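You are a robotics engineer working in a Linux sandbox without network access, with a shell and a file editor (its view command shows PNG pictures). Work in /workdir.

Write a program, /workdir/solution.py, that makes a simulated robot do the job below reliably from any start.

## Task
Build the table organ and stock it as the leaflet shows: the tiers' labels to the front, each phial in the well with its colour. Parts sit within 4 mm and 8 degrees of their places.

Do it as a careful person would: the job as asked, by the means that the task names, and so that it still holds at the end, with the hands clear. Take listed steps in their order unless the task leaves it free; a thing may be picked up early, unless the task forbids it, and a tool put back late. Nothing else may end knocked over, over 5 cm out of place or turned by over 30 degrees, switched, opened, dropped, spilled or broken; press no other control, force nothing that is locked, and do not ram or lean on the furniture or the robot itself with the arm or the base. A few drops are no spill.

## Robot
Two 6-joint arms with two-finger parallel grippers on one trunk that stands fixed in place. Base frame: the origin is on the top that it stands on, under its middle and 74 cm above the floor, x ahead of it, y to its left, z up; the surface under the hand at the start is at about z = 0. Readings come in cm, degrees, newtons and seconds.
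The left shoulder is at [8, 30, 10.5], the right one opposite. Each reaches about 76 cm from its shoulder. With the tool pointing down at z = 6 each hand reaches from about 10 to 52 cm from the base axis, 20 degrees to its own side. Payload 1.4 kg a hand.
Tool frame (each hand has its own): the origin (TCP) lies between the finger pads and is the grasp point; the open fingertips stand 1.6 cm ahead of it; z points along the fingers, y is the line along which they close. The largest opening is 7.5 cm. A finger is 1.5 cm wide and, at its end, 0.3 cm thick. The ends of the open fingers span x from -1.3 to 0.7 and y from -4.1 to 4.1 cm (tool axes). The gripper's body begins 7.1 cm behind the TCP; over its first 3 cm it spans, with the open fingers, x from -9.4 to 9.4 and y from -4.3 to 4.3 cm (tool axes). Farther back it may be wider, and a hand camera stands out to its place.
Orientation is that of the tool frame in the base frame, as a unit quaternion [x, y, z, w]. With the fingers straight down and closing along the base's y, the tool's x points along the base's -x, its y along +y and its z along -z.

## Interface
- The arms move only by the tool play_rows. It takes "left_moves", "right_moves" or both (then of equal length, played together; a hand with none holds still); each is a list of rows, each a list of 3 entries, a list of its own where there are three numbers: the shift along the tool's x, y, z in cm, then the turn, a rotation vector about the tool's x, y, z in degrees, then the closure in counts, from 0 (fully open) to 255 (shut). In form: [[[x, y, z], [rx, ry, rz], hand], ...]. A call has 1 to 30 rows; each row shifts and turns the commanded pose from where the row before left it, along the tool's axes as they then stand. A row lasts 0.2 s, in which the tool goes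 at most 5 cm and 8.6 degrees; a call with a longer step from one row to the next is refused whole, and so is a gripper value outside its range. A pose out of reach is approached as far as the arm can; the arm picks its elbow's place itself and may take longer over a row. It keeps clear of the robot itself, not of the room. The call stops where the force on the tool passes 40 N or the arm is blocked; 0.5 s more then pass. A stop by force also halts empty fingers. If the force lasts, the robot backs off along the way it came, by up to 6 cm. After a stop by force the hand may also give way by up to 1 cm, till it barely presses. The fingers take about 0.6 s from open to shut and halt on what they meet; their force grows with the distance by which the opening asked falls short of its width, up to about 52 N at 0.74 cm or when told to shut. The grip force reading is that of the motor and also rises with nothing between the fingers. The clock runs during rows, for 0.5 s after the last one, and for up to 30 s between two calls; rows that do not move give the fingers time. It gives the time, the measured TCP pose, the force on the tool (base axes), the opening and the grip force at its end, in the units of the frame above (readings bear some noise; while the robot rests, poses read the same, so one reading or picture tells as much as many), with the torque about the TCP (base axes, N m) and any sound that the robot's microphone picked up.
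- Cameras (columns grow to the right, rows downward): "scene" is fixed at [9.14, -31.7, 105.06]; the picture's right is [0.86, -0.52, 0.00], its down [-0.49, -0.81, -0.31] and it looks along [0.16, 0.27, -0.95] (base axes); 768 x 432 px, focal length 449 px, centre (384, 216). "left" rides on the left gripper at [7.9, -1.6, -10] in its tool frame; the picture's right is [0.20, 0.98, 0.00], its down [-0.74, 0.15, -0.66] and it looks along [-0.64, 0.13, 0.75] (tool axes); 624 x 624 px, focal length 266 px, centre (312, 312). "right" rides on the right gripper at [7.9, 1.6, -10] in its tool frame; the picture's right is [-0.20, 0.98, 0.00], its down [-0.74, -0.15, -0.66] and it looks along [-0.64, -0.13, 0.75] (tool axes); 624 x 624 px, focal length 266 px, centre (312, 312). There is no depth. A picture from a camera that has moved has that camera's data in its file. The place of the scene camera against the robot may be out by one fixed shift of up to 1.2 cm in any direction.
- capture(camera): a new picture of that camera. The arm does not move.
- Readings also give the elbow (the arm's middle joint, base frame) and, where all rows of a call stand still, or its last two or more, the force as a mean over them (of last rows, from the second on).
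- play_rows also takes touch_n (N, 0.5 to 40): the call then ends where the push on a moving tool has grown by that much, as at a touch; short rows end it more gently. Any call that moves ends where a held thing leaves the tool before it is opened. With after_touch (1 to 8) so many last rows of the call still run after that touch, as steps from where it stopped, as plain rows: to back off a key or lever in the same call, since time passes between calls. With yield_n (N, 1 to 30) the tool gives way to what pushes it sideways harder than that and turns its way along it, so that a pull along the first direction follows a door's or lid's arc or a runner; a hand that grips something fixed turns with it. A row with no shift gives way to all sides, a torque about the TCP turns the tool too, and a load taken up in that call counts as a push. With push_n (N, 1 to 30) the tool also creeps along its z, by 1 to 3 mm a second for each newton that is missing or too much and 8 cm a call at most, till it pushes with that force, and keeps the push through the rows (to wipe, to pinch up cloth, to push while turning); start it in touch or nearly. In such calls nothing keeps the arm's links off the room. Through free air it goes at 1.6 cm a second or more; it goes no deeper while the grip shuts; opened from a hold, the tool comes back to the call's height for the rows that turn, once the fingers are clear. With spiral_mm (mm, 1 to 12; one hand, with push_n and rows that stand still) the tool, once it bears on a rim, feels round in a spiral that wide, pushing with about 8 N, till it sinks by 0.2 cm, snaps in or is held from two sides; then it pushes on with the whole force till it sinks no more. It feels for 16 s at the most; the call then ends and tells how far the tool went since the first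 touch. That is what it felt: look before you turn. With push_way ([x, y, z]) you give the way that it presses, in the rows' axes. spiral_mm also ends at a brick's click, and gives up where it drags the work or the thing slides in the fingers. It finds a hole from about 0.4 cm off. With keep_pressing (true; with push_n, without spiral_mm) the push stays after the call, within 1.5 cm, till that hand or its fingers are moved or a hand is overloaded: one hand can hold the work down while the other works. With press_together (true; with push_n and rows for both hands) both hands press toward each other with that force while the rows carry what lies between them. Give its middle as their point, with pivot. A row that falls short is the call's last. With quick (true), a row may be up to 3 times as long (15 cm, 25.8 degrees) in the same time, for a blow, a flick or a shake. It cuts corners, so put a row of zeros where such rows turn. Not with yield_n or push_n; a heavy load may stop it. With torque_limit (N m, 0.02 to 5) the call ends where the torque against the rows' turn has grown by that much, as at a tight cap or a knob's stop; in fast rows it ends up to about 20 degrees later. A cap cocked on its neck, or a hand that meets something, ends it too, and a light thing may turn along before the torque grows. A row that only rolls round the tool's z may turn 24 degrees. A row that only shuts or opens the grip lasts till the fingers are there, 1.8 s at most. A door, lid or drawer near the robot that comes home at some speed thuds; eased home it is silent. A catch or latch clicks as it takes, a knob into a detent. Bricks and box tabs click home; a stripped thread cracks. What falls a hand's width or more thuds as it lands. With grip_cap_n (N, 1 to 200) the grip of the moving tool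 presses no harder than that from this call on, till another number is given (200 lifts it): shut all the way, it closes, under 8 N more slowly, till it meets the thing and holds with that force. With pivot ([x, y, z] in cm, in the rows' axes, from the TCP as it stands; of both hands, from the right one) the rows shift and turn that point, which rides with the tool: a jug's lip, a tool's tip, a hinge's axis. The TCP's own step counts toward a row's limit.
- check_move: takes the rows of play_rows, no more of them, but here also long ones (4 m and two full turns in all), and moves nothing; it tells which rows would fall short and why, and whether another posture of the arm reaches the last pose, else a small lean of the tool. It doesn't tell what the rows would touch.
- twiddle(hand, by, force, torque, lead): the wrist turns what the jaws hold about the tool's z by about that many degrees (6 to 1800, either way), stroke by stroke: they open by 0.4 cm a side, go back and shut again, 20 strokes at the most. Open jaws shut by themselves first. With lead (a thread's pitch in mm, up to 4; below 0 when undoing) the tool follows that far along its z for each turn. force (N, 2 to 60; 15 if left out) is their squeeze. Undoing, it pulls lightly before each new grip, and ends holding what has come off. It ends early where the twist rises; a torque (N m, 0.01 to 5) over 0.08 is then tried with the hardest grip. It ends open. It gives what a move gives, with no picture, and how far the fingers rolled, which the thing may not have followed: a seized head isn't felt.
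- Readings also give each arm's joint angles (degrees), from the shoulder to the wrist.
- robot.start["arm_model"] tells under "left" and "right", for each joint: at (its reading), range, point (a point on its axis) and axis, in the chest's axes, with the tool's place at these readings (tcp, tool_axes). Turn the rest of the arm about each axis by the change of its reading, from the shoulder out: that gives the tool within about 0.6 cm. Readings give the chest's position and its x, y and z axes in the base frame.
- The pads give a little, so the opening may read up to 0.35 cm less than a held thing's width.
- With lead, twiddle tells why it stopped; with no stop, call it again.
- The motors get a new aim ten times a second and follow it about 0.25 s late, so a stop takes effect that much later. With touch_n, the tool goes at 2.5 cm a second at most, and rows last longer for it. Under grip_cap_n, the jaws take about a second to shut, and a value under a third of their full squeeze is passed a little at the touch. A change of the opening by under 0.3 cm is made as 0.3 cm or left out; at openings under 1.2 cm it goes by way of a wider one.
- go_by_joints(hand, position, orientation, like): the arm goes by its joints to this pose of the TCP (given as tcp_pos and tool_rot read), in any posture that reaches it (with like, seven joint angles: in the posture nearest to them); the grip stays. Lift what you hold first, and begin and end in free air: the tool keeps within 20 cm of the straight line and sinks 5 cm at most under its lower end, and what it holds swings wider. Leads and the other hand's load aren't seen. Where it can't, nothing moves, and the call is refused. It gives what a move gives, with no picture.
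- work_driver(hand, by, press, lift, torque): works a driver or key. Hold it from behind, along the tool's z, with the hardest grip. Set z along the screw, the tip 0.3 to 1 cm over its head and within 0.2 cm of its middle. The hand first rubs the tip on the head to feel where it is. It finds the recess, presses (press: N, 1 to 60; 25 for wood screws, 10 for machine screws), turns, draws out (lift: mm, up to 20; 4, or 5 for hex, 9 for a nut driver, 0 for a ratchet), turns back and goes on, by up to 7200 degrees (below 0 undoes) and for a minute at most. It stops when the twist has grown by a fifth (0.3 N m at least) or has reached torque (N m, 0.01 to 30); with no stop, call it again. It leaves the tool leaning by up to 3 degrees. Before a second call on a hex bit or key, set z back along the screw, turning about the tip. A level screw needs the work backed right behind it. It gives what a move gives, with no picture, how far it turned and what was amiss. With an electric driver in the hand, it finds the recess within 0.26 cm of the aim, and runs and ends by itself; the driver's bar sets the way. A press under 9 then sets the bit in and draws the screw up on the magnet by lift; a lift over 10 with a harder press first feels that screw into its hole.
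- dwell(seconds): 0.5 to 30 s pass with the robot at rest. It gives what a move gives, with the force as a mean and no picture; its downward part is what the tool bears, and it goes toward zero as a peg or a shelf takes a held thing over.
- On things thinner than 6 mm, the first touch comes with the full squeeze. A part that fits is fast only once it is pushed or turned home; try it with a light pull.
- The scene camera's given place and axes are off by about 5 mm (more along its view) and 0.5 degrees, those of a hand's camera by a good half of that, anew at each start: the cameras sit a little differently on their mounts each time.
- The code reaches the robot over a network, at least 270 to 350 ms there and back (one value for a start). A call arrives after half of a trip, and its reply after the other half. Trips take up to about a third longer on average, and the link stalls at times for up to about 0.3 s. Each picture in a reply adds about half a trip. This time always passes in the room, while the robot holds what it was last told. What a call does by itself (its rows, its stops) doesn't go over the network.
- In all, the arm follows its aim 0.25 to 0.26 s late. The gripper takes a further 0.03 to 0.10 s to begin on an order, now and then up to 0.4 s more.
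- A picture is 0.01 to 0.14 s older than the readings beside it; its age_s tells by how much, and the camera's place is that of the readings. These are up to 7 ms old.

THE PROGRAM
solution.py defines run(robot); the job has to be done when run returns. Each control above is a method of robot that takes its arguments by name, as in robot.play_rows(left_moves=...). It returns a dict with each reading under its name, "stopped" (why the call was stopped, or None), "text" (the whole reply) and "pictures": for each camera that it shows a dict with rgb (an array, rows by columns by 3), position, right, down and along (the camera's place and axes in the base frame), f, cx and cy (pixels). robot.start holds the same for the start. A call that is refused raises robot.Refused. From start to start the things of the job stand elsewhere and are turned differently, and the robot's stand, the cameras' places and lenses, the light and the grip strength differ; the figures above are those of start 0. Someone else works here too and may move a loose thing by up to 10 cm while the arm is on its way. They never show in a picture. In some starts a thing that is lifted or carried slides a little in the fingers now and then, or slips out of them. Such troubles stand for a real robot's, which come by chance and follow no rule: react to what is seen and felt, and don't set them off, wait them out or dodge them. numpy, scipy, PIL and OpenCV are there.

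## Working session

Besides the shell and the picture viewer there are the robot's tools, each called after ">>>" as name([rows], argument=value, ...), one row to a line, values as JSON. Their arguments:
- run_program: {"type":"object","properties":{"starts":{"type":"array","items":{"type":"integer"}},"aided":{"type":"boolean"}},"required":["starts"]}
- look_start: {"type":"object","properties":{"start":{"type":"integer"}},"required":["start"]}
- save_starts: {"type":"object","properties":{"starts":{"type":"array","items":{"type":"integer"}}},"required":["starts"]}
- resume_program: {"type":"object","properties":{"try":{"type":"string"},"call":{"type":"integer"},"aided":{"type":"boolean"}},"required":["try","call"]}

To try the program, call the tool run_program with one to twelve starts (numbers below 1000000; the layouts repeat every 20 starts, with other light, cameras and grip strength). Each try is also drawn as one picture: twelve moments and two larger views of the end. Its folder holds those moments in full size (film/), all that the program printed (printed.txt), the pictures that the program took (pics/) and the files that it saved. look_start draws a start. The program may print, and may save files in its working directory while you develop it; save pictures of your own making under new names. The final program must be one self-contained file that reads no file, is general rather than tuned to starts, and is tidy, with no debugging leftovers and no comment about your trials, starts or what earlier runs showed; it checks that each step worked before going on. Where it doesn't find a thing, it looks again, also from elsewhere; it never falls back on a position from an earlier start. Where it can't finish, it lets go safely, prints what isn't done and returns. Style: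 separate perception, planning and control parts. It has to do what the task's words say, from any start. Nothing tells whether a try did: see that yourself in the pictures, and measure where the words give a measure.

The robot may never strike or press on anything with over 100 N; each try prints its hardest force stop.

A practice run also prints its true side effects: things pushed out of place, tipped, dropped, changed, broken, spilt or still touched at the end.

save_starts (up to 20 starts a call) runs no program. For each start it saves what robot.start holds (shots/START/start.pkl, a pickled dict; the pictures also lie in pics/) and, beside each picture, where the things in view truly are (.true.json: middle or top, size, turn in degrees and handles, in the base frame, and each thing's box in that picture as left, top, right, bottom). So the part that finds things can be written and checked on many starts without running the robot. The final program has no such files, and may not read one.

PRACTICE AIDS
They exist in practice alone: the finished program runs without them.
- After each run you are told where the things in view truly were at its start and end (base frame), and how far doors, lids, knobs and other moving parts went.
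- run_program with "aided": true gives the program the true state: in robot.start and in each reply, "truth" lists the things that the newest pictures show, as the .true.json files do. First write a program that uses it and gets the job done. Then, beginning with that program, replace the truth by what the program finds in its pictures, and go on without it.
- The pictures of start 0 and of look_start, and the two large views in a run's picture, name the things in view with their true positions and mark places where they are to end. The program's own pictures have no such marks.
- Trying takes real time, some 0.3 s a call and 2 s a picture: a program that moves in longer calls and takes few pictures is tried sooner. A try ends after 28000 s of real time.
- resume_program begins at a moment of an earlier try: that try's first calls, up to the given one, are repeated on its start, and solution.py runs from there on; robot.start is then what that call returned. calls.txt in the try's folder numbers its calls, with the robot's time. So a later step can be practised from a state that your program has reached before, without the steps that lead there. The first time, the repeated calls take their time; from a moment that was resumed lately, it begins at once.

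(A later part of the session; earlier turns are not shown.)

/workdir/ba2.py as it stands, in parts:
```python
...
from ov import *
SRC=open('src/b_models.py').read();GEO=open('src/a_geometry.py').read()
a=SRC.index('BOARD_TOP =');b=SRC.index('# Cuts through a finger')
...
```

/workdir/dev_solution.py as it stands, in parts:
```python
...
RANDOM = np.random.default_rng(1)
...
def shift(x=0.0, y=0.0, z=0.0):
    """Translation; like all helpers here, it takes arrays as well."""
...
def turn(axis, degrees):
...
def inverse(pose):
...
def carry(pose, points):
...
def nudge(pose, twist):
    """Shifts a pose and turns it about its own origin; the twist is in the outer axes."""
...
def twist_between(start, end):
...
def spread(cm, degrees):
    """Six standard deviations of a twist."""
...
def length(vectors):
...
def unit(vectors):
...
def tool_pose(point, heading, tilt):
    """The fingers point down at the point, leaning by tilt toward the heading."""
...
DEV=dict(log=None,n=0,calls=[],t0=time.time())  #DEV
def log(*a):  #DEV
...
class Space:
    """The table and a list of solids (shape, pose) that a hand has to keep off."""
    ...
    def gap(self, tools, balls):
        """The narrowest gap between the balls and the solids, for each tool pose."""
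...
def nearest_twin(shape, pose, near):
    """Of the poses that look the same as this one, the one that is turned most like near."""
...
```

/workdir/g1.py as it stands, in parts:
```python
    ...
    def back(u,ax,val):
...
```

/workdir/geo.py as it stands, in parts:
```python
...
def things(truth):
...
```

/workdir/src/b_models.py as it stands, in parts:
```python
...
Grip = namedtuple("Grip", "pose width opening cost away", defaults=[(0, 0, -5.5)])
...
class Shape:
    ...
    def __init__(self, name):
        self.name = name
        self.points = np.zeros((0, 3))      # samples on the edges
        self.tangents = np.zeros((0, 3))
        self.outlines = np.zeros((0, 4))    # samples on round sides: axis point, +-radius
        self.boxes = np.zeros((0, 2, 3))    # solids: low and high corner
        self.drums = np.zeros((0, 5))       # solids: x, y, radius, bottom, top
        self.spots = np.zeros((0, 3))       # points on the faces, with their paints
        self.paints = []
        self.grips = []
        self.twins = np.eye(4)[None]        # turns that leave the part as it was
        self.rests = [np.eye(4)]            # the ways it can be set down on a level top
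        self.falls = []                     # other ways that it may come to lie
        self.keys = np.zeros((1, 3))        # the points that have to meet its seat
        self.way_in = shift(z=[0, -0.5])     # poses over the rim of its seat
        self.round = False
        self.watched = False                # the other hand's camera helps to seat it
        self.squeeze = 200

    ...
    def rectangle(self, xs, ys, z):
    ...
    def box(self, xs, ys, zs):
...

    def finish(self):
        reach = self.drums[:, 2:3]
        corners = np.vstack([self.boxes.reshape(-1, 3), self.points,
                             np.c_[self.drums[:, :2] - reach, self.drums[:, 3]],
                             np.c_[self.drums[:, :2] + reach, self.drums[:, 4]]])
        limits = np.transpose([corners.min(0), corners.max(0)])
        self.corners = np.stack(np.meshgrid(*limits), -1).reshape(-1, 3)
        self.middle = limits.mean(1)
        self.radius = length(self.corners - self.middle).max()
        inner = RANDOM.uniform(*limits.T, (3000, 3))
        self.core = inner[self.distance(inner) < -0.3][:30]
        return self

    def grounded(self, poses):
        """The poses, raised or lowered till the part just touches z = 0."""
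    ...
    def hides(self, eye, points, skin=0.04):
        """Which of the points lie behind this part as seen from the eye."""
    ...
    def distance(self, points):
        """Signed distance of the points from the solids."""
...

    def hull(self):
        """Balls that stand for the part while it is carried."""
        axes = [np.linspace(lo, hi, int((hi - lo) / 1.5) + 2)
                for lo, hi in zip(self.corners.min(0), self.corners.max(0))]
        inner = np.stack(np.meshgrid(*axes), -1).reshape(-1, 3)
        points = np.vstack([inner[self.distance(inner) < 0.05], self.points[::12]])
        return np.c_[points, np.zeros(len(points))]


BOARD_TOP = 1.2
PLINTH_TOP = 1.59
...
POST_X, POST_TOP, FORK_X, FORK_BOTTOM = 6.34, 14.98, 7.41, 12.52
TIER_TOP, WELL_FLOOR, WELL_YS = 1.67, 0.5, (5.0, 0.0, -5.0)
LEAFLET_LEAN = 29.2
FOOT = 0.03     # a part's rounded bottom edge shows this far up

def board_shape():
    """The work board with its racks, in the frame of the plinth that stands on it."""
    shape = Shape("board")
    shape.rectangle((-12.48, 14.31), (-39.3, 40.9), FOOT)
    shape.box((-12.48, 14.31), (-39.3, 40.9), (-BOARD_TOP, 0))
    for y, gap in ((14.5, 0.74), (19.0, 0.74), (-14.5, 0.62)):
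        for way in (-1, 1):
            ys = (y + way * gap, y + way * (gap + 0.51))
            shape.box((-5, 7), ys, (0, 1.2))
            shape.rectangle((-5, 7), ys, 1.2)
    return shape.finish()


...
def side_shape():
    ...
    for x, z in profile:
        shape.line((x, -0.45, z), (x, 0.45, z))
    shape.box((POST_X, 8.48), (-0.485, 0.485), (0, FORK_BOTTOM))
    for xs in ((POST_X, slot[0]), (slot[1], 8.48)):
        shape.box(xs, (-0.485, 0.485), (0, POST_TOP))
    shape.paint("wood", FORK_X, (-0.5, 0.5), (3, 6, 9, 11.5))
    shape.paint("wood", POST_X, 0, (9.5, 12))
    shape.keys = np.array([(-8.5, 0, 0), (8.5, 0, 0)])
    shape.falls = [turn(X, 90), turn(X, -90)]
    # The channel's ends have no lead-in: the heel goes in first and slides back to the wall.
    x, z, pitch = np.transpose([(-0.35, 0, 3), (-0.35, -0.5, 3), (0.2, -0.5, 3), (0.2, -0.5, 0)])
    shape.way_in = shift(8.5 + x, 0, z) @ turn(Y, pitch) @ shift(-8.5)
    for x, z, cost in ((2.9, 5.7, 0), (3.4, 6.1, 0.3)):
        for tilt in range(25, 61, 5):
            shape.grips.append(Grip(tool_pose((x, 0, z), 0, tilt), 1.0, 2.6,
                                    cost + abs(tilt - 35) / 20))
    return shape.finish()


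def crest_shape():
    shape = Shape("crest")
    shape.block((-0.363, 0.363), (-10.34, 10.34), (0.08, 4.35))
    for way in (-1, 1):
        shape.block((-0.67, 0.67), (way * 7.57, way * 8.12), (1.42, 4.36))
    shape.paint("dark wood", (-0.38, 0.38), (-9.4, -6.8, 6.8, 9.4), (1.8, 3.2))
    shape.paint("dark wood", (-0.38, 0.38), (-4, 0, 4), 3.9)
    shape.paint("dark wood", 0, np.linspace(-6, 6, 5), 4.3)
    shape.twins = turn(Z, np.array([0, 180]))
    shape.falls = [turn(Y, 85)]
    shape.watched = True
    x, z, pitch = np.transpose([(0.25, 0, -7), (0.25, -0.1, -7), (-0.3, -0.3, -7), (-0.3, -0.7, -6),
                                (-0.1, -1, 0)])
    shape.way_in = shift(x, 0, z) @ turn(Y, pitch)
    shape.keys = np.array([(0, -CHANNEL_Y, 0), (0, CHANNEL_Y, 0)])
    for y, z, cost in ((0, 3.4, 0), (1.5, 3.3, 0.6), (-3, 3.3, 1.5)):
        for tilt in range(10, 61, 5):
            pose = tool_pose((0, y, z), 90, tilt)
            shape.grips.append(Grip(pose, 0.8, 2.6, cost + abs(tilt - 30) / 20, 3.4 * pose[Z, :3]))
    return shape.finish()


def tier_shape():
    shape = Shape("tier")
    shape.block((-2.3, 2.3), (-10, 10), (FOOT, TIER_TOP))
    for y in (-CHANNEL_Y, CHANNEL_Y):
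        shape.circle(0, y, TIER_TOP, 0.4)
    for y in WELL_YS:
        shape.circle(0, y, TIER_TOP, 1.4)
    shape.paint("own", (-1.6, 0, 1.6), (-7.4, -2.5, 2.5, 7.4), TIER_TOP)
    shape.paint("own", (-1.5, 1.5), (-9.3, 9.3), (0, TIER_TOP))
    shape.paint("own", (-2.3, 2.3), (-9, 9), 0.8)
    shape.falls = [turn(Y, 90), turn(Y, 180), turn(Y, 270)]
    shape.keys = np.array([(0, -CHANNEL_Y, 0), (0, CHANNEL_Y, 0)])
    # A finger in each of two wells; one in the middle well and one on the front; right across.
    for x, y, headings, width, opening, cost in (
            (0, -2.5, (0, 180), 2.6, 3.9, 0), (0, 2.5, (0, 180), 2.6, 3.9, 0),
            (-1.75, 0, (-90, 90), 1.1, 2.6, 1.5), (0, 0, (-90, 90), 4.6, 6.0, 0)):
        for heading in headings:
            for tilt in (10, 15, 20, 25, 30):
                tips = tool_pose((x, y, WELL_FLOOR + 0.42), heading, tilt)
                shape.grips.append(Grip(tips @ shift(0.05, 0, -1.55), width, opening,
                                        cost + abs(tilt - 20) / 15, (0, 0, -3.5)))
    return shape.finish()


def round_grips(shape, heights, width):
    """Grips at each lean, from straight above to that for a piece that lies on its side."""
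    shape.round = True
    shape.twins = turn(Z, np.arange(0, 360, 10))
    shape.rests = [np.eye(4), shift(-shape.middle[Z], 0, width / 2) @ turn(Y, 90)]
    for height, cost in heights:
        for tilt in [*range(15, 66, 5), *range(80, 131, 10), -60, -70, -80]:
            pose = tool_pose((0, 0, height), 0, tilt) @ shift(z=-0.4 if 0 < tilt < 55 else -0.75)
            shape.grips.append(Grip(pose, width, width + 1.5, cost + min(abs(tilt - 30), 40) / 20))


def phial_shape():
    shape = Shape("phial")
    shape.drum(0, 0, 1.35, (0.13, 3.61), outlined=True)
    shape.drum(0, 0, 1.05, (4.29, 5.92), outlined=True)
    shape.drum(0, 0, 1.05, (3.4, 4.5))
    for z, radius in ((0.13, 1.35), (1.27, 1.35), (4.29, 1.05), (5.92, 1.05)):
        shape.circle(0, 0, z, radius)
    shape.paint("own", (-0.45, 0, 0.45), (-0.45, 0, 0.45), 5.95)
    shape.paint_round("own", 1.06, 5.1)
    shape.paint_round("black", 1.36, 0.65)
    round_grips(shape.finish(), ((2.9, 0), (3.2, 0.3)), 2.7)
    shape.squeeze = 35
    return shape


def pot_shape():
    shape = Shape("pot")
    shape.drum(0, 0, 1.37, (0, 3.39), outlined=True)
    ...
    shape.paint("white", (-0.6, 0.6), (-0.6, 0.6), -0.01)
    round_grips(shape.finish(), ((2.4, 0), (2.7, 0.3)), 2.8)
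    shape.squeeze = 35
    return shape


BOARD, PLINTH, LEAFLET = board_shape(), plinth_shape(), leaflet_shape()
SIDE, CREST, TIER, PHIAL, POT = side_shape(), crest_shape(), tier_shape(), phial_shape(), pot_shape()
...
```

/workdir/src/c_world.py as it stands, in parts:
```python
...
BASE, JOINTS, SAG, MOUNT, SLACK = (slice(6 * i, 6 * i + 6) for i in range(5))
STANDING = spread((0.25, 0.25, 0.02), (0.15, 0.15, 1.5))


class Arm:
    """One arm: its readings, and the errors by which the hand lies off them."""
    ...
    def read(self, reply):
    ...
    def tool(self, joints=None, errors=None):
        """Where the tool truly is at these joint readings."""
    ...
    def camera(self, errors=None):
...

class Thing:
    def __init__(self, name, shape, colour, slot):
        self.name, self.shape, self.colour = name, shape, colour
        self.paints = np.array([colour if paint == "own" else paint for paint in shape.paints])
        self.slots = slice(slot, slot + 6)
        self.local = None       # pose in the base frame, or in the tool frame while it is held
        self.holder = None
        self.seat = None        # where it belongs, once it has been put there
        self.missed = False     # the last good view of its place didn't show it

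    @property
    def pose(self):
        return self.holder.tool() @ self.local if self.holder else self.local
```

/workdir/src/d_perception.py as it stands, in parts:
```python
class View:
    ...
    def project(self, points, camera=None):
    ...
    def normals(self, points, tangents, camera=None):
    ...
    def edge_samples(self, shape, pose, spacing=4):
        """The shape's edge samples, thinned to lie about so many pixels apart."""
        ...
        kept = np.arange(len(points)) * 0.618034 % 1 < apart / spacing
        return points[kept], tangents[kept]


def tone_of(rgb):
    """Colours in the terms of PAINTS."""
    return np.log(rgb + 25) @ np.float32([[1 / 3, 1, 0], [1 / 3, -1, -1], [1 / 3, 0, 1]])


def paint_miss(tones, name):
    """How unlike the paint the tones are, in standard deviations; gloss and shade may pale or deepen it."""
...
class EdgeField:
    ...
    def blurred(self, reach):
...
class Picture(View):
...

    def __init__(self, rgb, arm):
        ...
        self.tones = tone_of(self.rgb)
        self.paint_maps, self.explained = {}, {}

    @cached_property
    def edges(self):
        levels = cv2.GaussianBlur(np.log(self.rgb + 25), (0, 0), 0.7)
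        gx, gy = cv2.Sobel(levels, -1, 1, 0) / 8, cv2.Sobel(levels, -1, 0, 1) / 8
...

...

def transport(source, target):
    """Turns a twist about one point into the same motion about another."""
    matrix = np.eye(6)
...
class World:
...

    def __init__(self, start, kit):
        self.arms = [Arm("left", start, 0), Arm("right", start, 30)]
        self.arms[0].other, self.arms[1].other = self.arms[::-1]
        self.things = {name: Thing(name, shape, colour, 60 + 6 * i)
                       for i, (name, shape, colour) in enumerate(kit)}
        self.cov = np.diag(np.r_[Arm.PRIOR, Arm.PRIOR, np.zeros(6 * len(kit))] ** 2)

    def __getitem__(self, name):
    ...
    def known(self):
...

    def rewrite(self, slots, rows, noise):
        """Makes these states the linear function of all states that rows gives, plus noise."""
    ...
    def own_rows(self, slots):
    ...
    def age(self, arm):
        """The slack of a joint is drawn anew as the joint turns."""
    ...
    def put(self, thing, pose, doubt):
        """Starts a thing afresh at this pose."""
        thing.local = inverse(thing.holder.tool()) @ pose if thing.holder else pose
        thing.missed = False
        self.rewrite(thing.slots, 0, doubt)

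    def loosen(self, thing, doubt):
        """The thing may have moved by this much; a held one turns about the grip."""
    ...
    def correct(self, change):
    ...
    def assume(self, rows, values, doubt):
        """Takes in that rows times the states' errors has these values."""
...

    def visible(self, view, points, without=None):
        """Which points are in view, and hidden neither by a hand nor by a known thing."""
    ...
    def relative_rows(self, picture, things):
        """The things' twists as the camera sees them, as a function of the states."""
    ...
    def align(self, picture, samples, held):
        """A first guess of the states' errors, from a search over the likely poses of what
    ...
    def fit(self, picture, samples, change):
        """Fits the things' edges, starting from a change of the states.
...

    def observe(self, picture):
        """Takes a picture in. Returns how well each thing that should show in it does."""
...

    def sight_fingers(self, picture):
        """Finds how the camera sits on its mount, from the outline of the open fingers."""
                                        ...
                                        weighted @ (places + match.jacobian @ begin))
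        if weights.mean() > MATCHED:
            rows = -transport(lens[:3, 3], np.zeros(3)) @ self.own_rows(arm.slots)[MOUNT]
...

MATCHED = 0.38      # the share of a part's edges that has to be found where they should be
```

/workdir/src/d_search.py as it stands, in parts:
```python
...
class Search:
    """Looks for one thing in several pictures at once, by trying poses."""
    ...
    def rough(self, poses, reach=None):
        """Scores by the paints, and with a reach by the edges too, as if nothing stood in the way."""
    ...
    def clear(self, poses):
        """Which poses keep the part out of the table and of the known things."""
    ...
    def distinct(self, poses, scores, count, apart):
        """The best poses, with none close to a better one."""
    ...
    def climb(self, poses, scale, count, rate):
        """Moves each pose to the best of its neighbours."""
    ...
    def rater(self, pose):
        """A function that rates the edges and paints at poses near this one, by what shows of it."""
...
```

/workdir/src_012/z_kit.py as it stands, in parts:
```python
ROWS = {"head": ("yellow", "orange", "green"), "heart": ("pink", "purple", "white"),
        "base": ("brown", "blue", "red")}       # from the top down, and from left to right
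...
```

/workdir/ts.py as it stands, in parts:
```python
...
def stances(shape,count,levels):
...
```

```bash
cd /workdir; ls src; cat src/d_search.py
```

```text
a_geometry.py
b_models.py
c_world.py
d_perception.py
d_search.py
dev_log.py
dev_truth.py
e_planning.py
f_control.py
g_job.py
z_kit.py
# ======================================================================================
# Perception: finding things
# ======================================================================================

BEARINGS = unit(RANDOM.normal(size=(400, 3)))


@lru_cache(maxsize=None)
def aspects(shape):
    """For each bearing from the part: edge samples, their tangents and spots that show from there."""
    def some(shown, count):
        shown = np.flatnonzero(shown) if shown.any() else np.arange(len(shown))
        return shown[((np.arange(count) + 0.5) * len(shown) / count).astype(int)]

    rows = []
    for eye in shape.middle + 30 * BEARINGS:
        points, tangents = shape.edges_from(eye)
        edges = some(~shape.hides(eye, points), 20 + int(4 * shape.radius))
        rows.append((points[edges], tangents[edges], some(~shape.hides(eye, shape.spots), 14)))
    return [np.array(column) for column in zip(*rows)]


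class Search:
    """Looks for one thing in several pictures at once, by trying poses."""

    def __init__(self, world, thing, pictures):
        self.world, self.thing, self.shape, self.pictures = world, thing, thing.shape, pictures
        self.others = [other for other in world.known() if other is not thing and not other.missed]
        names, self.paint_of = np.unique(thing.paints, return_inverse=True)
        self.edges = {picture: self.unexplained(picture) for picture in pictures}
        self.paints = {picture: np.array([picture.paint_map(name) for name in names]) * self.edges[picture].free
                       for picture in pictures}

    def unexplained(self, picture):
        """The picture's edges, but for those of the known things and the leaflet's print."""
        cells, normals = [np.zeros((2, 0), int)], [np.zeros((0, 2))]
        free = picture.free.astype(np.uint8)
        for other in self.others:
            if other.shape is LEAFLET:
                sheet = carry(other.pose, LEAFLET.points)
                sheet = picture.project(sheet[carry(inverse(picture.camera), sheet)[:, Z] > 2])
                if len(sheet):
                    cv2.fillConvexPoly(free, cv2.convexHull(sheet.astype(np.int32)), 0)
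            if other not in picture.explained:
                points, tangents = picture.edge_samples(other.shape, other.pose, 2)
                points, tangents = carry(other.pose, points), tangents @ other.pose[:3, :3].T
                seen = self.world.visible(picture, points)
                picture.explained[other] = (picture.cells(picture.project(points[seen])),
                                            picture.normals(points[seen], tangents[seen]))
            cells.append(picture.explained[other][0])
            normals.append(picture.explained[other][1])
        return picture.edges.without(np.hstack(cells), np.vstack(normals), free > 0)

    def guesses(self, poses, region):
        """Slides each pose sideways till one of its spots lies on a pixel of that spot's paint."""
        found = []
        for picture, some in zip(self.pictures, np.array_split(poses, len(self.pictures))):
            spots = RANDOM.integers(len(self.paint_of), size=len(some))
            pixels = np.zeros((len(some), 2))
            busy = self.edges[picture].blurred(8).max(0) / 255
            for paint, likeness in enumerate(self.paints[picture]):
                sums = np.cumsum((likeness * busy) ** 2)
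                drawn = self.paint_of[spots] == paint
                cells = np.searchsorted(sums, sums[-1] * RANDOM.random(drawn.sum()))
                pixels[drawn] = np.transpose(np.unravel_index(cells, likeness.shape)[::-1])
            rays = np.c_[(pixels - picture.centre) / picture.focal, np.ones(len(some))] @ picture.camera[:3, :3].T
            offsets = carry(some, self.shape.spots[spots, None])[:, 0] - picture.camera[:3, 3]
            slides = rays * offsets[:, Z:] / np.minimum(rays[:, Z:], -0.01) - offsets
            found.append(shift(*slides.T[:2]) @ some)
        found = np.concatenate(found)
        return found[region(carry(found, self.shape.middle[None])[:, 0])]

    def rough(self, poses, reach=None):
        """Scores by the paints, and with a reach by the edges too, as if nothing stood in the way."""
        points, tangents, spots = aspects(self.shape)
        back, paint, edge = inverse(poses), np.array([[0], [0.5]]), np.array([[0], [0.5]])
        for picture in self.pictures:
            cameras, free = back @ picture.camera, self.edges[picture].free
            bearing = (np.float32(cameras[:, :3, 3] - self.shape.middle) @ np.float32(BEARINGS.T)).argmax(1)
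            cells = picture.cells(picture.project(self.shape.spots[spots[bearing]], cameras))
            likeness = self.paints[picture][(self.paint_of[spots[bearing]], *cells)] / 255
            paint = paint + [likeness.mean(1), free[cells].mean(1)]
            if reach:
                normals = picture.normals(points[bearing], tangents[bearing], cameras)
                cells = picture.cells(picture.project(points[bearing], cameras))
                edge = edge + [self.edges[picture].near(cells, normals, reach).mean(1), free[cells].mean(1)]
        return edge[0] / edge[1] + 0.6 * paint[0] / paint[1]

    def clear(self, poses):
        """Which poses keep the part out of the table and of the known things."""
        space = Space([(other.shape, other.pose) for other in self.others])
        return space.gap(poses, np.c_[self.shape.core, np.zeros(len(self.shape.core))]) > 0

    def distinct(self, poses, scores, count, apart):
        """The best poses, with none close to a better one."""
        corners = np.sort(carry(poses, self.shape.corners), 1)
        corners = corners.mean(1, keepdims=True) if self.shape.round else corners
        left, chosen = np.argsort(-scores), []
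        while len(left) and len(chosen) < count:
            chosen.append(left[0])
            left = left[(abs(corners[left] - corners[left[0]]).max((1, 2)) > apart)
                        | (poses[left, :3, Z] @ poses[left[0], :3, Z] < 0.9)]
        return poses[chosen]

    def jitter(self, poses, scale):
        """Random neighbours; they turn about the part's middle."""
        middle = shift(*self.shape.middle)
        return nudge(poses @ middle, scale * RANDOM.normal(size=poses.shape[:-2] + (6,))) @ inverse(middle)

    def climb(self, poses, scale, count, rate):
        """Moves each pose to the best of its neighbours."""
        tried = self.jitter(np.repeat(poses[:, None], count, 1), scale * (np.arange(count) > 0)[:, None])
        scores = rate(tried.reshape(-1, 4, 4)).reshape(-1, count)
        return tried[np.arange(len(poses)), scores.argmax(1)], scores.max(1)

    def rater(self, pose):
        """A function that rates the edges and paints at poses near this one, by what shows of it."""
        shown = []
        for picture in self.pictures:
            points, tangents = picture.edge_samples(self.shape, pose, 5)
            both = np.vstack([points, self.shape.spots])
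            seen = self.world.visible(picture, carry(pose, both), self.thing)
            seen &= self.edges[picture].free[picture.cells(picture.project(carry(pose, both)))]
            seen &= ~self.shape.hides((inverse(pose) @ picture.camera)[:3, 3], both)
            edges, spots = np.split(seen, [len(points)])
            normals = picture.normals(points[edges], tangents[edges], inverse(pose) @ picture.camera)
            shown.append((picture, points[edges], normals, np.flatnonzero(spots)))

        def rate(poses, reach):
            edge, paint = 0, 0
            for picture, points, normals, spots in shown:
                cameras = inverse(poses) @ picture.camera
                edge += self.edges[picture].near(picture.cells(picture.project(points, cameras)),
                                                 normals, reach).sum(-1)
                cells = picture.cells(picture.project(self.shape.spots[spots], cameras))
                paint += self.paints[picture][(self.paint_of[spots], *cells)].sum(-1) / 255
            return (edge / (sum(len(each[1]) for each in shown) + 2 * self.shape.radius),
                    paint / (sum(len(each[3]) for each in shown) + 2))
        return rate

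    def best(self, poses, freedom, seeds=()):
        """The pose that fits best, with its ratings for edges and paints, or None.

        The freedom weighs the six ways in which the poses are varied.
        """
        scale = freedom * spread(1, 60 / self.shape.radius)
        if len(poses):
            poses = poses[self.clear(poses)]
        if len(poses):
            poses = poses[np.argsort(-self.rough(poses))[:8000]]
            poses = self.distinct(poses, self.rough(poses, 8), 120, 1.5)
        poses = np.array([*poses, *seeds])
        if not len(poses):
            return None
        for step, reach, kept in ((0.7, 8, 80), (0.5, 8, 50), (0.4, 4, 30), (0.25, 4, 15), (0.2, 4, 6)):
            poses, scores = self.climb(poses, step * scale, 30, lambda some: self.rough(some, reach))
            poses = self.distinct(poses, scores * self.clear(poses), kept, 0.7)
        found = []
        for pose in poses:
            for steps in (((0.3, 4), (0.2, 4), (0.15, 2)), ((0.1, 2), (0.07, 2), (0.05, 2))):
                rate = self.rater(pose)
                for step, reach in steps:
                    pose = self.climb(pose[None], step * scale, 60,
                                      lambda some: np.dot((1, 0.6), rate(some, reach)))[0][0]
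            found.append((pose, *rate(pose, 2)))
        found = [each for each in found if self.clear(each[0])]
        return max(found, key=lambda each: each[1] + 0.6 * each[2], default=None)
```

```bash
cd /workdir; python - <<'E'
p='src/b_models.py';s=open(p).read()
s=s.replace('''        self.rests = [np.eye(4)]            # the ways it can be set down on a level top
        self.falls = []                     # other ways that it may come to lie
''','''        self.rests = [np.eye(4)]            # the ways it can lie on a level top, upright first
        self.racks = []                     # where the board has a rack for it
''')
s=s.replace('''        self.core = inner[self.distance(inner) < -0.3][:30]
''','''        self.core = inner[self.distance(inner) < -0.3][:30]
        self.rests += [self.grounded(attitude) for attitude in lying]
''').replace("    def finish(self):","    def finish(self, *lying):")
s=s.replace('''    shape.falls = [turn(X, 90), turn(X, -90)]
''','''    shape.racks = [shift(RACK_X, y) @ turn(Z, way) for y in SIDE_RACK_YS for way in (0, 180)]
''')
s=s.replace('''    for x, z, cost in ((2.9, 5.7, 0), (3.4, 6.1, 0.3)):
        for tilt in range(25, 61, 5):
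            shape.grips.append(Grip(tool_pose((x, 0, z), 0, tilt), 1.0, 2.6,
                                    cost + abs(tilt - 35) / 20))
    return shape.finish()
''','''    # By the top step; by the post from the front or from behind; across the post when it lies flat.
    for x, z, heading, cost in ((2.9, 5.7, 0, 0), (3.4, 6.1, 0, 0.3), (FORK_X, 11.8, 0, 4), (FORK_X, 11.8, 180, 4)):
        for tilt in range(25 if z < 7 else 15, 61, 5):
            shape.grips.append(Grip(tool_pose((x, 0, z), heading, tilt), 0.94, 2.6, cost + abs(tilt - 35) / 20))
    for heading in (-90, 90):
        for tilt in (-45, -52, -60):
            tips = tool_pose((FORK_X, 0, 10.9), heading, tilt)
            shape.grips.append(Grip(tips @ shift(z=-1.75), 2.1, 3.8, 8, (0, 0, -3.5)))
    return shape.finish(turn(X, 90), turn(X, -90))
''')
s=s.replace('''    shape.falls = [turn(Y, 85)]
''','''    shape.racks = [shift(RACK_X, CREST_RACK_Y) @ turn(Z, 90)]
''')
s=s.replace('''            shape.grips.append(Grip(pose, 0.8, 2.6, cost + abs(tilt - 30) / 20, 3.4 * pose[Z, :3]))
    return shape.finish()
''','''            shape.grips.append(Grip(pose, 0.72, 2.6, cost + abs(tilt - 30) / 20, 3.4 * pose[Z, :3]))
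    # By its top and bottom edges, when it lies flat.
    for heading in (-90, 90):
        for tilt in (10, 20, 30, 40):
            tips = shift(0.05, 0, 2.2) @ turn(Y, -90) @ tool_pose((0, 0, 0), heading, tilt)
            shape.grips.append(Grip(tips @ shift(z=-1.55), 4.3, 5.8, 8, (0, 0, -3.5)))
    return shape.finish(turn(Y, 90))
''')
s=s.replace('''    shape.falls = [turn(Y, 90), turn(Y, 180), turn(Y, 270)]
''','')
s=s.replace('''            (0, -2.5, (0, 180), 2.6, 3.9, 0), (0, 2.5, (0, 180), 2.6, 3.9, 0),
            (-1.75, 0, (-90, 90), 1.1, 2.6, 1.5), (0, 0, (-90, 90), 4.6, 6.0, 0)):''','''            (0, -2.5, (0, 180), 2.1, 3.9, 0), (0, 2.5, (0, 180), 2.1, 3.9, 0),
            (-1.75, 0, (-90, 90), 0.8, 2.6, 1.5), (0, 0, (-90, 90), 4.55, 6.0, 0)):''')
s=s.replace('''                                        cost + abs(tilt - 20) / 15, (0, 0, -3.5)))
    return shape.finish()
''','''                                        cost + abs(tilt - 20) / 15, (0, 0, -3.5)))
    return shape.finish(turn(Y, 90), turn(Y, 180), turn(Y, 270))
''')
s=s.replace('''    shape.rests = [np.eye(4), shift(-shape.middle[Z], 0, width / 2) @ turn(Y, 90)]
''','')
s=s.replace("round_grips(shape.finish(), ((2.9, 0), (3.2, 0.3)), 2.7)\n    shape.squeeze = 35\n    return shape","round_grips(shape, ((2.9, 0), (3.2, 0.3)), 2.65)\n    return shape.finish(turn(Y, 90))")
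s=s.replace("round_grips(shape.finish(), ((2.4, 0), (2.7, 0.3)), 2.8)\n    shape.squeeze = 35\n    return shape","round_grips(shape, ((2.4, 0), (2.7, 0.3)), 2.7)\n    return shape.finish(turn(Y, 90))")
s=s.replace("    shape.round = True\n","    shape.round, shape.squeeze = True, 35\n").replace("width + 1.5, cost + min(","width + 1.55, cost + min(")
s=s.replace("LEAFLET_LEAN = 29.2\n","RACK_X, SIDE_RACK_YS, CREST_RACK_Y = 1.0, (14.5, 19.0), -14.5\nLEAFLET_LEAN = 29.2\n")
s=s.replace("for y, gap in ((14.5, 0.74), (19.0, 0.74), (-14.5, 0.62)):","for y, gap in zip((*SIDE_RACK_YS, CREST_RACK_Y), (0.74, 0.74, 0.62)):")
s=s.replace('''            shape.box((-5, 7), ys, (0, 1.2))
            shape.rectangle((-5, 7), ys, 1.2)''','''            shape.box((RACK_X - 6, RACK_X + 6), ys, (0, 1.2))
            shape.rectangle((RACK_X - 6, RACK_X + 6), ys, 1.2)''')
s=s.replace('''    def hull(self):
        """Balls''','''    @cached_property
    def hull(self):
        """Balls''')
open(p,'w').write(s)

open('src/z_kit.py','w').write('''ROWS = {"head tier": ("yellow", "orange", "green"),     # from the top down, and from left to right
        "heart tier": ("pink", "purple", "white"),
        "base tier": ("brown", "blue", "red")}
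SIDE_NAMES = ("right side", "left side")
WELLS = {colour + " phial": (tier, y) for tier, row in ROWS.items() for colour, y in zip(row[::-1], WELL_YS[::-1])}
STEPS_OF_JOB = [*SIDE_NAMES, "crest", *ROWS, *WELLS, "pot"]
KIT = {"plinth": PLINTH, "board": BOARD, "leaflet": LEAFLET, **dict.fromkeys(ROWS, TIER),
       **dict.fromkeys(WELLS, PHIAL), **dict.fromkeys(SIDE_NAMES, SIDE), "crest": CREST, "pot": POT}
COLOURS = {**dict(zip(ROWS, ("yellow", "pink", "brown"))), **{name: name.split()[0] for name in WELLS}}
CARRIERS = {**dict.fromkeys((*SIDE_NAMES, "pot"), ("plinth",)), **dict.fromkeys(("crest", *ROWS), SIDE_NAMES),
            **{name: (tier,) for name, (tier, _) in WELLS.items()}}


''')

p='src/c_world.py';s=open(p).read()
a=s.index("class Thing:")
s=s[:a]+'''class Thing:
    def __init__(self, name, slot):
        self.name, self.shape = name, KIT[name]
        self.slots = slice(slot, slot + 6)
        self.local = None       # pose in the base frame, or in the tool frame while it is held
        self.holder = None
        self.missed = False     # the last good view of its place didn't show it
        self.fell_at = None     # where it slipped out of a hand, till it is found again
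        self.seated = False
        self.label_votes = 0    # a tier: views that bear out which face has the label
        self.cap_misses = []    # a phial: how unlike each colour its cap was, view by view

    @property
    def pose(self):
        return self.holder.tool() @ self.local if self.holder else self.local

    @property
    def paints(self):
        return np.array([COLOURS[self.name] if paint == "own" else paint for paint in self.shape.paints])


'''
open(p,'w').write(s)

p='src/d_perception.py';s=open(p).read()
s=s.replace('''    def __init__(self, start, kit):''','''    def __init__(self, start):''')
s=s.replace('''        self.things = {name: Thing(name, shape, colour, 60 + 6 * i)
                       for i, (name, shape, colour) in enumerate(kit)}
        self.cov = np.diag(np.r_[Arm.PRIOR, Arm.PRIOR, np.zeros(6 * len(kit))] ** 2)
''','''        self.things = {name: Thing(name, 60 + 6 * i) for i, name in enumerate(KIT)}
        self.cov = np.diag(np.r_[Arm.PRIOR, Arm.PRIOR, np.zeros(6 * len(KIT))] ** 2)
''')
s=s.replace('''    def rewrite(self''','''    def missing(self):
        return [thing for thing in self.things.values() if thing.local is None or thing.missed]

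    def layout(self):
        """The poses of the known things that no hand holds, by name."""
        return {thing.name: thing.pose for thing in self.known() if not thing.holder}

    def rename(self, things, names):
        """Swaps the names among things that are alike."""
        for thing, name in zip(things, names):
            thing.name, self.things[name] = name, thing

    def rewrite(self''',1)
s=s.replace('''        thing.missed = False
        self.rewrite(thing.slots, 0, doubt)
''','''        thing.missed, thing.fell_at, thing.seated, thing.label_votes = False, None, False, 0
        self.rewrite(thing.slots, 0, doubt)
''')
s=s.replace('''    def visible(self, view''','''    def lose(self, thing):
        """The thing has fallen out of the hand."""
        thing.fell_at = carry(thing.pose, thing.shape.middle[None])[0]
        thing.holder.load = thing.holder = thing.local = None

    def visible(self, view''')
a=s.index("    def observe(self, picture):");b=s.index("    def sight_fingers")
s=s[:a]+'''    def allow_for_slide(self, picture, thing):
        """Loosens a held thing's pose if it fits the picture better well away from where it was."""
        samples, before = {thing: self.samples(picture, thing)}, self.cov.copy()
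        if len(samples[thing][0]) < 12:
            return
        quality = self.fit(picture, samples, np.zeros(len(before)))[2][thing]
        self.loosen(thing, SLIDE)
        change, _, loose = self.fit(picture, samples, self.align(picture, samples, True))
        corners = thing.shape.corners
        moved = length(carry(nudge(thing.local, change[thing.slots]), corners) - carry(thing.local, corners))
        if moved.max() > 0.3 and loose[thing] > max(quality + 0.01, MATCHED):
            log("  SLID", thing.name, round(moved.max(), 2), round(quality, 2), round(loose[thing], 2), change[thing.slots] * [1, 1, 1, 57, 57, 57])  #DEV
            thing.local = nudge(thing.local, change[thing.slots])
        else:
            self.cov = before

    def observe(self, picture):
        """Takes a picture in, and notes in it which things it bore out."""
        self.age(picture.arm)
        picture.camera = picture.arm.camera()
        if picture.arm.load:
            self.allow_for_slide(picture, picture.arm.load)
        samples = {thing: self.samples(picture, thing) for thing in self.known()}
        samples = {thing: seen for thing, seen in samples.items() if len(seen[0]) >= 12}
        picture.counts, picture.quality = {thing: len(seen[0]) for thing, seen in samples.items()}, {}  #DEV
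        if not samples:
            return
        guess = self.align(picture, samples, False) + self.align(picture, samples, True)
        change, cov, quality = self.fit(picture, samples, guess)
        picture.quality = quality  #DEV
        picture.matched = {thing: seen for thing, seen in samples.items()
                           if quality[thing] > MATCHED - 0.1 * (thing.shape is BOARD)}
        if picture.matched:
            if len(picture.matched) < len(samples):
                change, cov, _ = self.fit(picture, picture.matched, change)
            self.correct(change)
            self.cov = (cov + cov.T) / 2
        picture.camera = picture.arm.camera()
        for thing, (points, _) in samples.items():
            if thing.shape in (BOARD, LEAFLET) or thing.holder:
                continue
            if len(points) >= 30 and len(points) > 0.5 * len(picture.outline_of(thing.shape, thing.pose)):
                thing.missed = quality[thing] < MATCHED + 0.07 * thing.missed
        for thing in picture.matched:
            self.read_colours(picture, thing)

    def read_colours(self, picture, thing):
        if thing.shape is TIER:
            self.read_label(picture, thing)
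        elif thing.shape is PHIAL and not thing.holder:
            cap = carry(thing.pose, PHIAL.spots[np.array(PHIAL.paints) == "own"])
            tones = picture.tones[picture.cells(picture.project(cap[self.visible(picture, cap)]))]
            if len(tones) >= 8:
                thing.cap_misses.append([np.minimum(paint_miss(tones, COLOURS[name]), 4).mean() for name in WELLS])

    def read_label(self, picture, tier):
        """The label makes one long face ripple in colour; turns the tier round if that is its back."""
        for face in (-1, 1):
            low, middle, high = (carry(tier.pose, label_line(face, z)) for z in (0.35, 0.85, 1.35))
            height = (picture.project(high) - picture.project(low)) * picture.normals(middle, tier.pose[:3, Y])
            seen = self.visible(picture, low) & self.visible(picture, high) & (abs(height.sum(1)) > 4)
            if seen.mean() > 0.5:
                tones = picture.tones[picture.cells(picture.project(middle[seen]))]
                ripple = np.percentile(length(tones[3:] - tones[:-3]), 70)
                vote = int(ripple > 0.11) - int(ripple < 0.07)
                tier.label_votes = min(tier.label_votes - face * vote, 3)
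        if tier.label_votes < 0:
            tier.local, tier.label_votes = tier.local @ turn(Z, 180), -tier.label_votes

    def sort_phials(self):
        """Gives the phials that are still loose the names that suit their caps best."""
        loose = [self[name] for name in WELLS if not self[name].seated]
        columns = [list(WELLS).index(thing.name) for thing in loose]
        misses = [np.mean(thing.cap_misses or np.zeros((1, len(WELLS))), 0)[columns] for thing in loose]
        if loose:
            self.rename(loose, [loose[i].name for i in linear_sum_assignment(misses)[1]])

'''+s[b:]
s=s.replace('''

MATCHED = 0.38      # the share of a part's edges that has to be found where they should be
''','\n')
s=s.replace("if weights.mean() > MATCHED:","if weights.mean() > MATCHED:")
s=s.replace('''def transport(source''','''def label_line(face, z):
    """Points along a tier's front (-1) or back (1) face."""
    return np.array([(2.33 * face, y, z) for y in np.arange(-7.5, 7.6, 0.25)])


def transport(source''')
s=s.replace('''        return points[kept], tangents[kept]
''','''        return points[kept], tangents[kept]

    def outline_of(self, shape, pose):
        """The edge samples that would show if nothing else were in the way."""
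        points = self.edge_samples(shape, pose)[0]
        return points[~shape.hides((inverse(pose) @ self.camera)[:3, 3], points)]
''')
s=s.replace("self.paint_maps, self.explained = {}, {}","self.paint_maps, self.explained, self.matched = {}, {}, {}")
open(p,'w').write(s)
p='src/c_world.py';s=open(p).read()
s=s.replace('''STANDING = spread((0.25, 0.25, 0.02), (0.15, 0.15, 1.5))
''','''STANDING = spread((0.25, 0.25, 0.02), (0.15, 0.15, 1.5))    # doubt about a thing just found on a top
TUMBLED = spread(0.25, 2.5)                                 # and about one that may lean on something
SLIDE = spread((0.5, 0.02, 0.5), (0.5, 8, 0.5))             # how a thing may slide between the fingers
MATCHED = 0.5       # the share of a part's edges that has to be found where they should be
''')
open(p,'w').write(s)

p='src/d_search.py';s=open(p).read()
a=s.index("    def guesses(");b=s.index("    def rough(")
s=s[:a]+'''    def stances(self, count, tumbled):
        """Random attitudes and heights: at rest on the table, the board or the plinth, or any at all."""
        rests = np.array(self.shape.rests)
        rests = rests[RANDOM.integers(len(rests), size=count) * (RANDOM.random(count) < 0.6)]
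        heights = RANDOM.choice((0, BOARD_TOP, BOARD_TOP, BOARD_TOP + PLINTH_TOP), count)
        if tumbled:
            lean = RANDOM.choice((0, 0.1, 0.5), (count, 1)) * RANDOM.normal(size=(count, 6)) * [0, 0, 0, 1, 1, 0]
            rests = self.shape.grounded(nudge(rests, lean))
            heights = np.where(RANDOM.random(count) < 0.3, RANDOM.uniform(0, 12, count), heights)
        return shift(z=heights) @ turn(Z, RANDOM.uniform(0, 360, count)) @ rests

    def guesses(self, poses):
        """Slides each pose sideways till one of its spots lies on a pixel of that spot's paint."""
        found = []
        for picture, some in zip(self.pictures, np.array_split(poses, len(self.pictures))):
            spots = RANDOM.integers(len(self.paint_of), size=len(some))
            pixels = np.zeros((len(some), 2))
            busy = self.edges[picture].blurred(8).max(0) / 255
            for paint, likeness in enumerate(self.paints[picture]):
                sums = np.cumsum((likeness * busy) ** 2)
                drawn = self.paint_of[spots] == paint
                cells = np.searchsorted(sums, sums[-1] * RANDOM.random(drawn.sum()))
                pixels[drawn] = np.transpose(np.unravel_index(cells, likeness.shape)[::-1])
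            rays = np.c_[(pixels - picture.centre) / picture.focal, np.ones(len(some))] @ picture.camera[:3, :3].T
            offsets = carry(some, self.shape.spots[spots, None])[:, 0] - picture.camera[:3, 3]
            slides = rays * offsets[:, Z:] / np.minimum(rays[:, Z:], -0.01) - offsets
            found.append(shift(*slides.T[:2]) @ some)
        return np.concatenate(found)

'''+s[b:]
a=s.index("    def clear(");b=s.index("    def distinct(")
s=s[:a]+'''    def possible(self, poses):
        """Which poses keep the part in the work area, and out of the table and of the known things."""
        inside = in_work_area(carry(poses, self.shape.middle[None])[:, 0], 18 * (self.shape is LEAFLET))
        if self.others:
            space = Space([(other.shape, other.pose) for other in self.others])
            inside[inside] = space.gap(poses[inside], np.c_[self.shape.core, 0 * self.shape.core[:, 0]]) > 0
        return inside

'''+s[b:]
a=s.index("    def best(")
s=s[:a]+'''    def best(self, tumbled, seeds=()):
        """The pose that fits best, or None if none fits well."""
        shape = self.shape
        scale = spread(1, 60 / shape.radius) * (0.6 if tumbled else np.array([1, 1, 0, 0, 0, 1]))
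        poses = self.guesses(self.stances((20000 if shape.round else 60000) * (1 + tumbled), tumbled))
        poses = poses[self.possible(poses)]
        if not len(poses):
            return None
        poses = poses[np.argsort(-self.rough(poses))[:8000 * (1 + tumbled)]]
        poses = np.array([*self.distinct(poses, self.rough(poses, 8), 120, 1.5), *seeds])
        for step, reach, kept in ((0.7, 8, 80), (0.5, 8, 50), (0.4, 4, 30), (0.25, 4, 15), (0.2, 4, 6)):
            for _ in range(1 + 2 * tumbled):
                poses, scores = self.climb(poses, step * scale, 30, lambda some: self.rough(some, reach))
            poses = self.distinct(poses, (scores + self.upright(poses)) * self.possible(poses), kept, 0.7)
        best = (FOUND, None)
        tried = []  #DEV
        for pose in poses:
            for steps in (((0.3, 4), (0.2, 4), (0.15, 2)), ((0.1, 2), (0.07, 2), (0.05, 2))) * (1 + tumbled):
                rate = self.rater(pose)
                for step, reach in steps:
                    pose = self.climb(pose[None], step * scale, 60,
                                      lambda some: np.dot((1, 0.4), rate(some, reach)))[0][0]
            edge, paint = rate(pose, 2)
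            tried.append((round(edge + 0.4 * paint, 2), round(edge, 2), carry(pose, shape.middle[None])[0], round(np.degrees(np.arctan2(pose[1, 0], pose[0, 0]))), round(pose[2, 2], 2)))  #DEV
            if edge > 0.55 and edge + 0.4 * paint > FOUND and self.possible(pose[None])[0]:
                best = max(best, (edge + 0.4 * paint + self.upright(pose), pose), key=lambda each: each[0])
        log("  search", self.thing.name, "FOUND" if best[1] is not None else "none", int(tumbled), *max(tried, key=lambda t: t[0]))  #DEV
        return best[1]

    @staticmethod
    def upright(poses):
        """A bonus for standing the right way up."""
        return 0.1 * (poses[..., Z, Z] > 0.8)


def anchor(world, picture):
    """Looks for the plinth; if it shows, it tells where the board is and how the camera is turned."""
    plinth, board = world["plinth"], world["board"]
    seen = Search(world, plinth, [picture]).best(True)
    if seen is None or seen[Z, Z] < 0.98:
        return
    level = shift(*seen[:2, 3], BOARD_TOP) @ turn(Z, np.degrees(np.arctan2(seen[1, 0], seen[0, 0])))
    world.put(plinth, level, spread((4, 4, 0.02), (0.15, 0.15, 8)))
    world.put(board, level, np.zeros(6))
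    world.rewrite(board.slots, world.own_rows(plinth.slots), spread((0.15, 0.15, 0.01), (0.03, 0.03, 0.3)))
    world.assume(world.relative_rows(picture, [plinth]), twist_between(level, seen), spread(0.4, 1))
    world.observe(picture)


def locate(world, thing, pictures, tumbled):
    """Searches the pictures for a missing thing, and puts it where it is found."""
    seeds = [world["board"].pose @ rack for rack in thing.shape.racks] + [thing.pose] * thing.missed
    pose = Search(world, thing, pictures).best(tumbled, seeds)
    if pose is None:
        return
    if thing.missed:
        pose = nearest_twin(thing.shape, pose, thing.pose)
        if length(carry(pose, thing.shape.corners) - carry(thing.pose, thing.shape.corners)).max() < 0.3:
            thing.missed = False
            return
    world.put(thing, pose, TUMBLED if tumbled or thing.missed else STANDING)
    for picture in pictures:
        picture.explained.pop(thing, None)
        world.read_colours(picture, thing)


'''
s=s.replace('''BEARINGS = unit(RANDOM.normal(size=(400, 3)))

''','''BEARINGS = unit(RANDOM.normal(size=(400, 3)))
FOUND = 0.78        # the rating that a pose needs


def in_work_area(points, extra=0):
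    """Which points are in front of the robot and near enough to an arm."""
    return (points[:, X] > 8) & (np.hypot(points[:, X] - 6, abs(points[:, Y]) - 30).clip(points[:, X]) < 64 + extra)

''')
open(p,'w').write(s)
E
grep -n "in_work_area" -A3 src/d_search.py | head -8
```

```text
9:def in_work_area(points, extra=0):
10-    """Which points are in front of the robot and near enough to an arm."""
11-    return (points[:, X] > 8) & (np.hypot(points[:, X] - 6, abs(points[:, Y]) - 30).clip(points[:, X]) < 64 + extra)
12-
--
107:        inside = in_work_area(carry(poses, self.shape.middle[None])[:, 0], 18 * (self.shape is LEAFLET))
108-        if self.others:
109-            space = Space([(other.shape, other.pose) for other in self.others])
```

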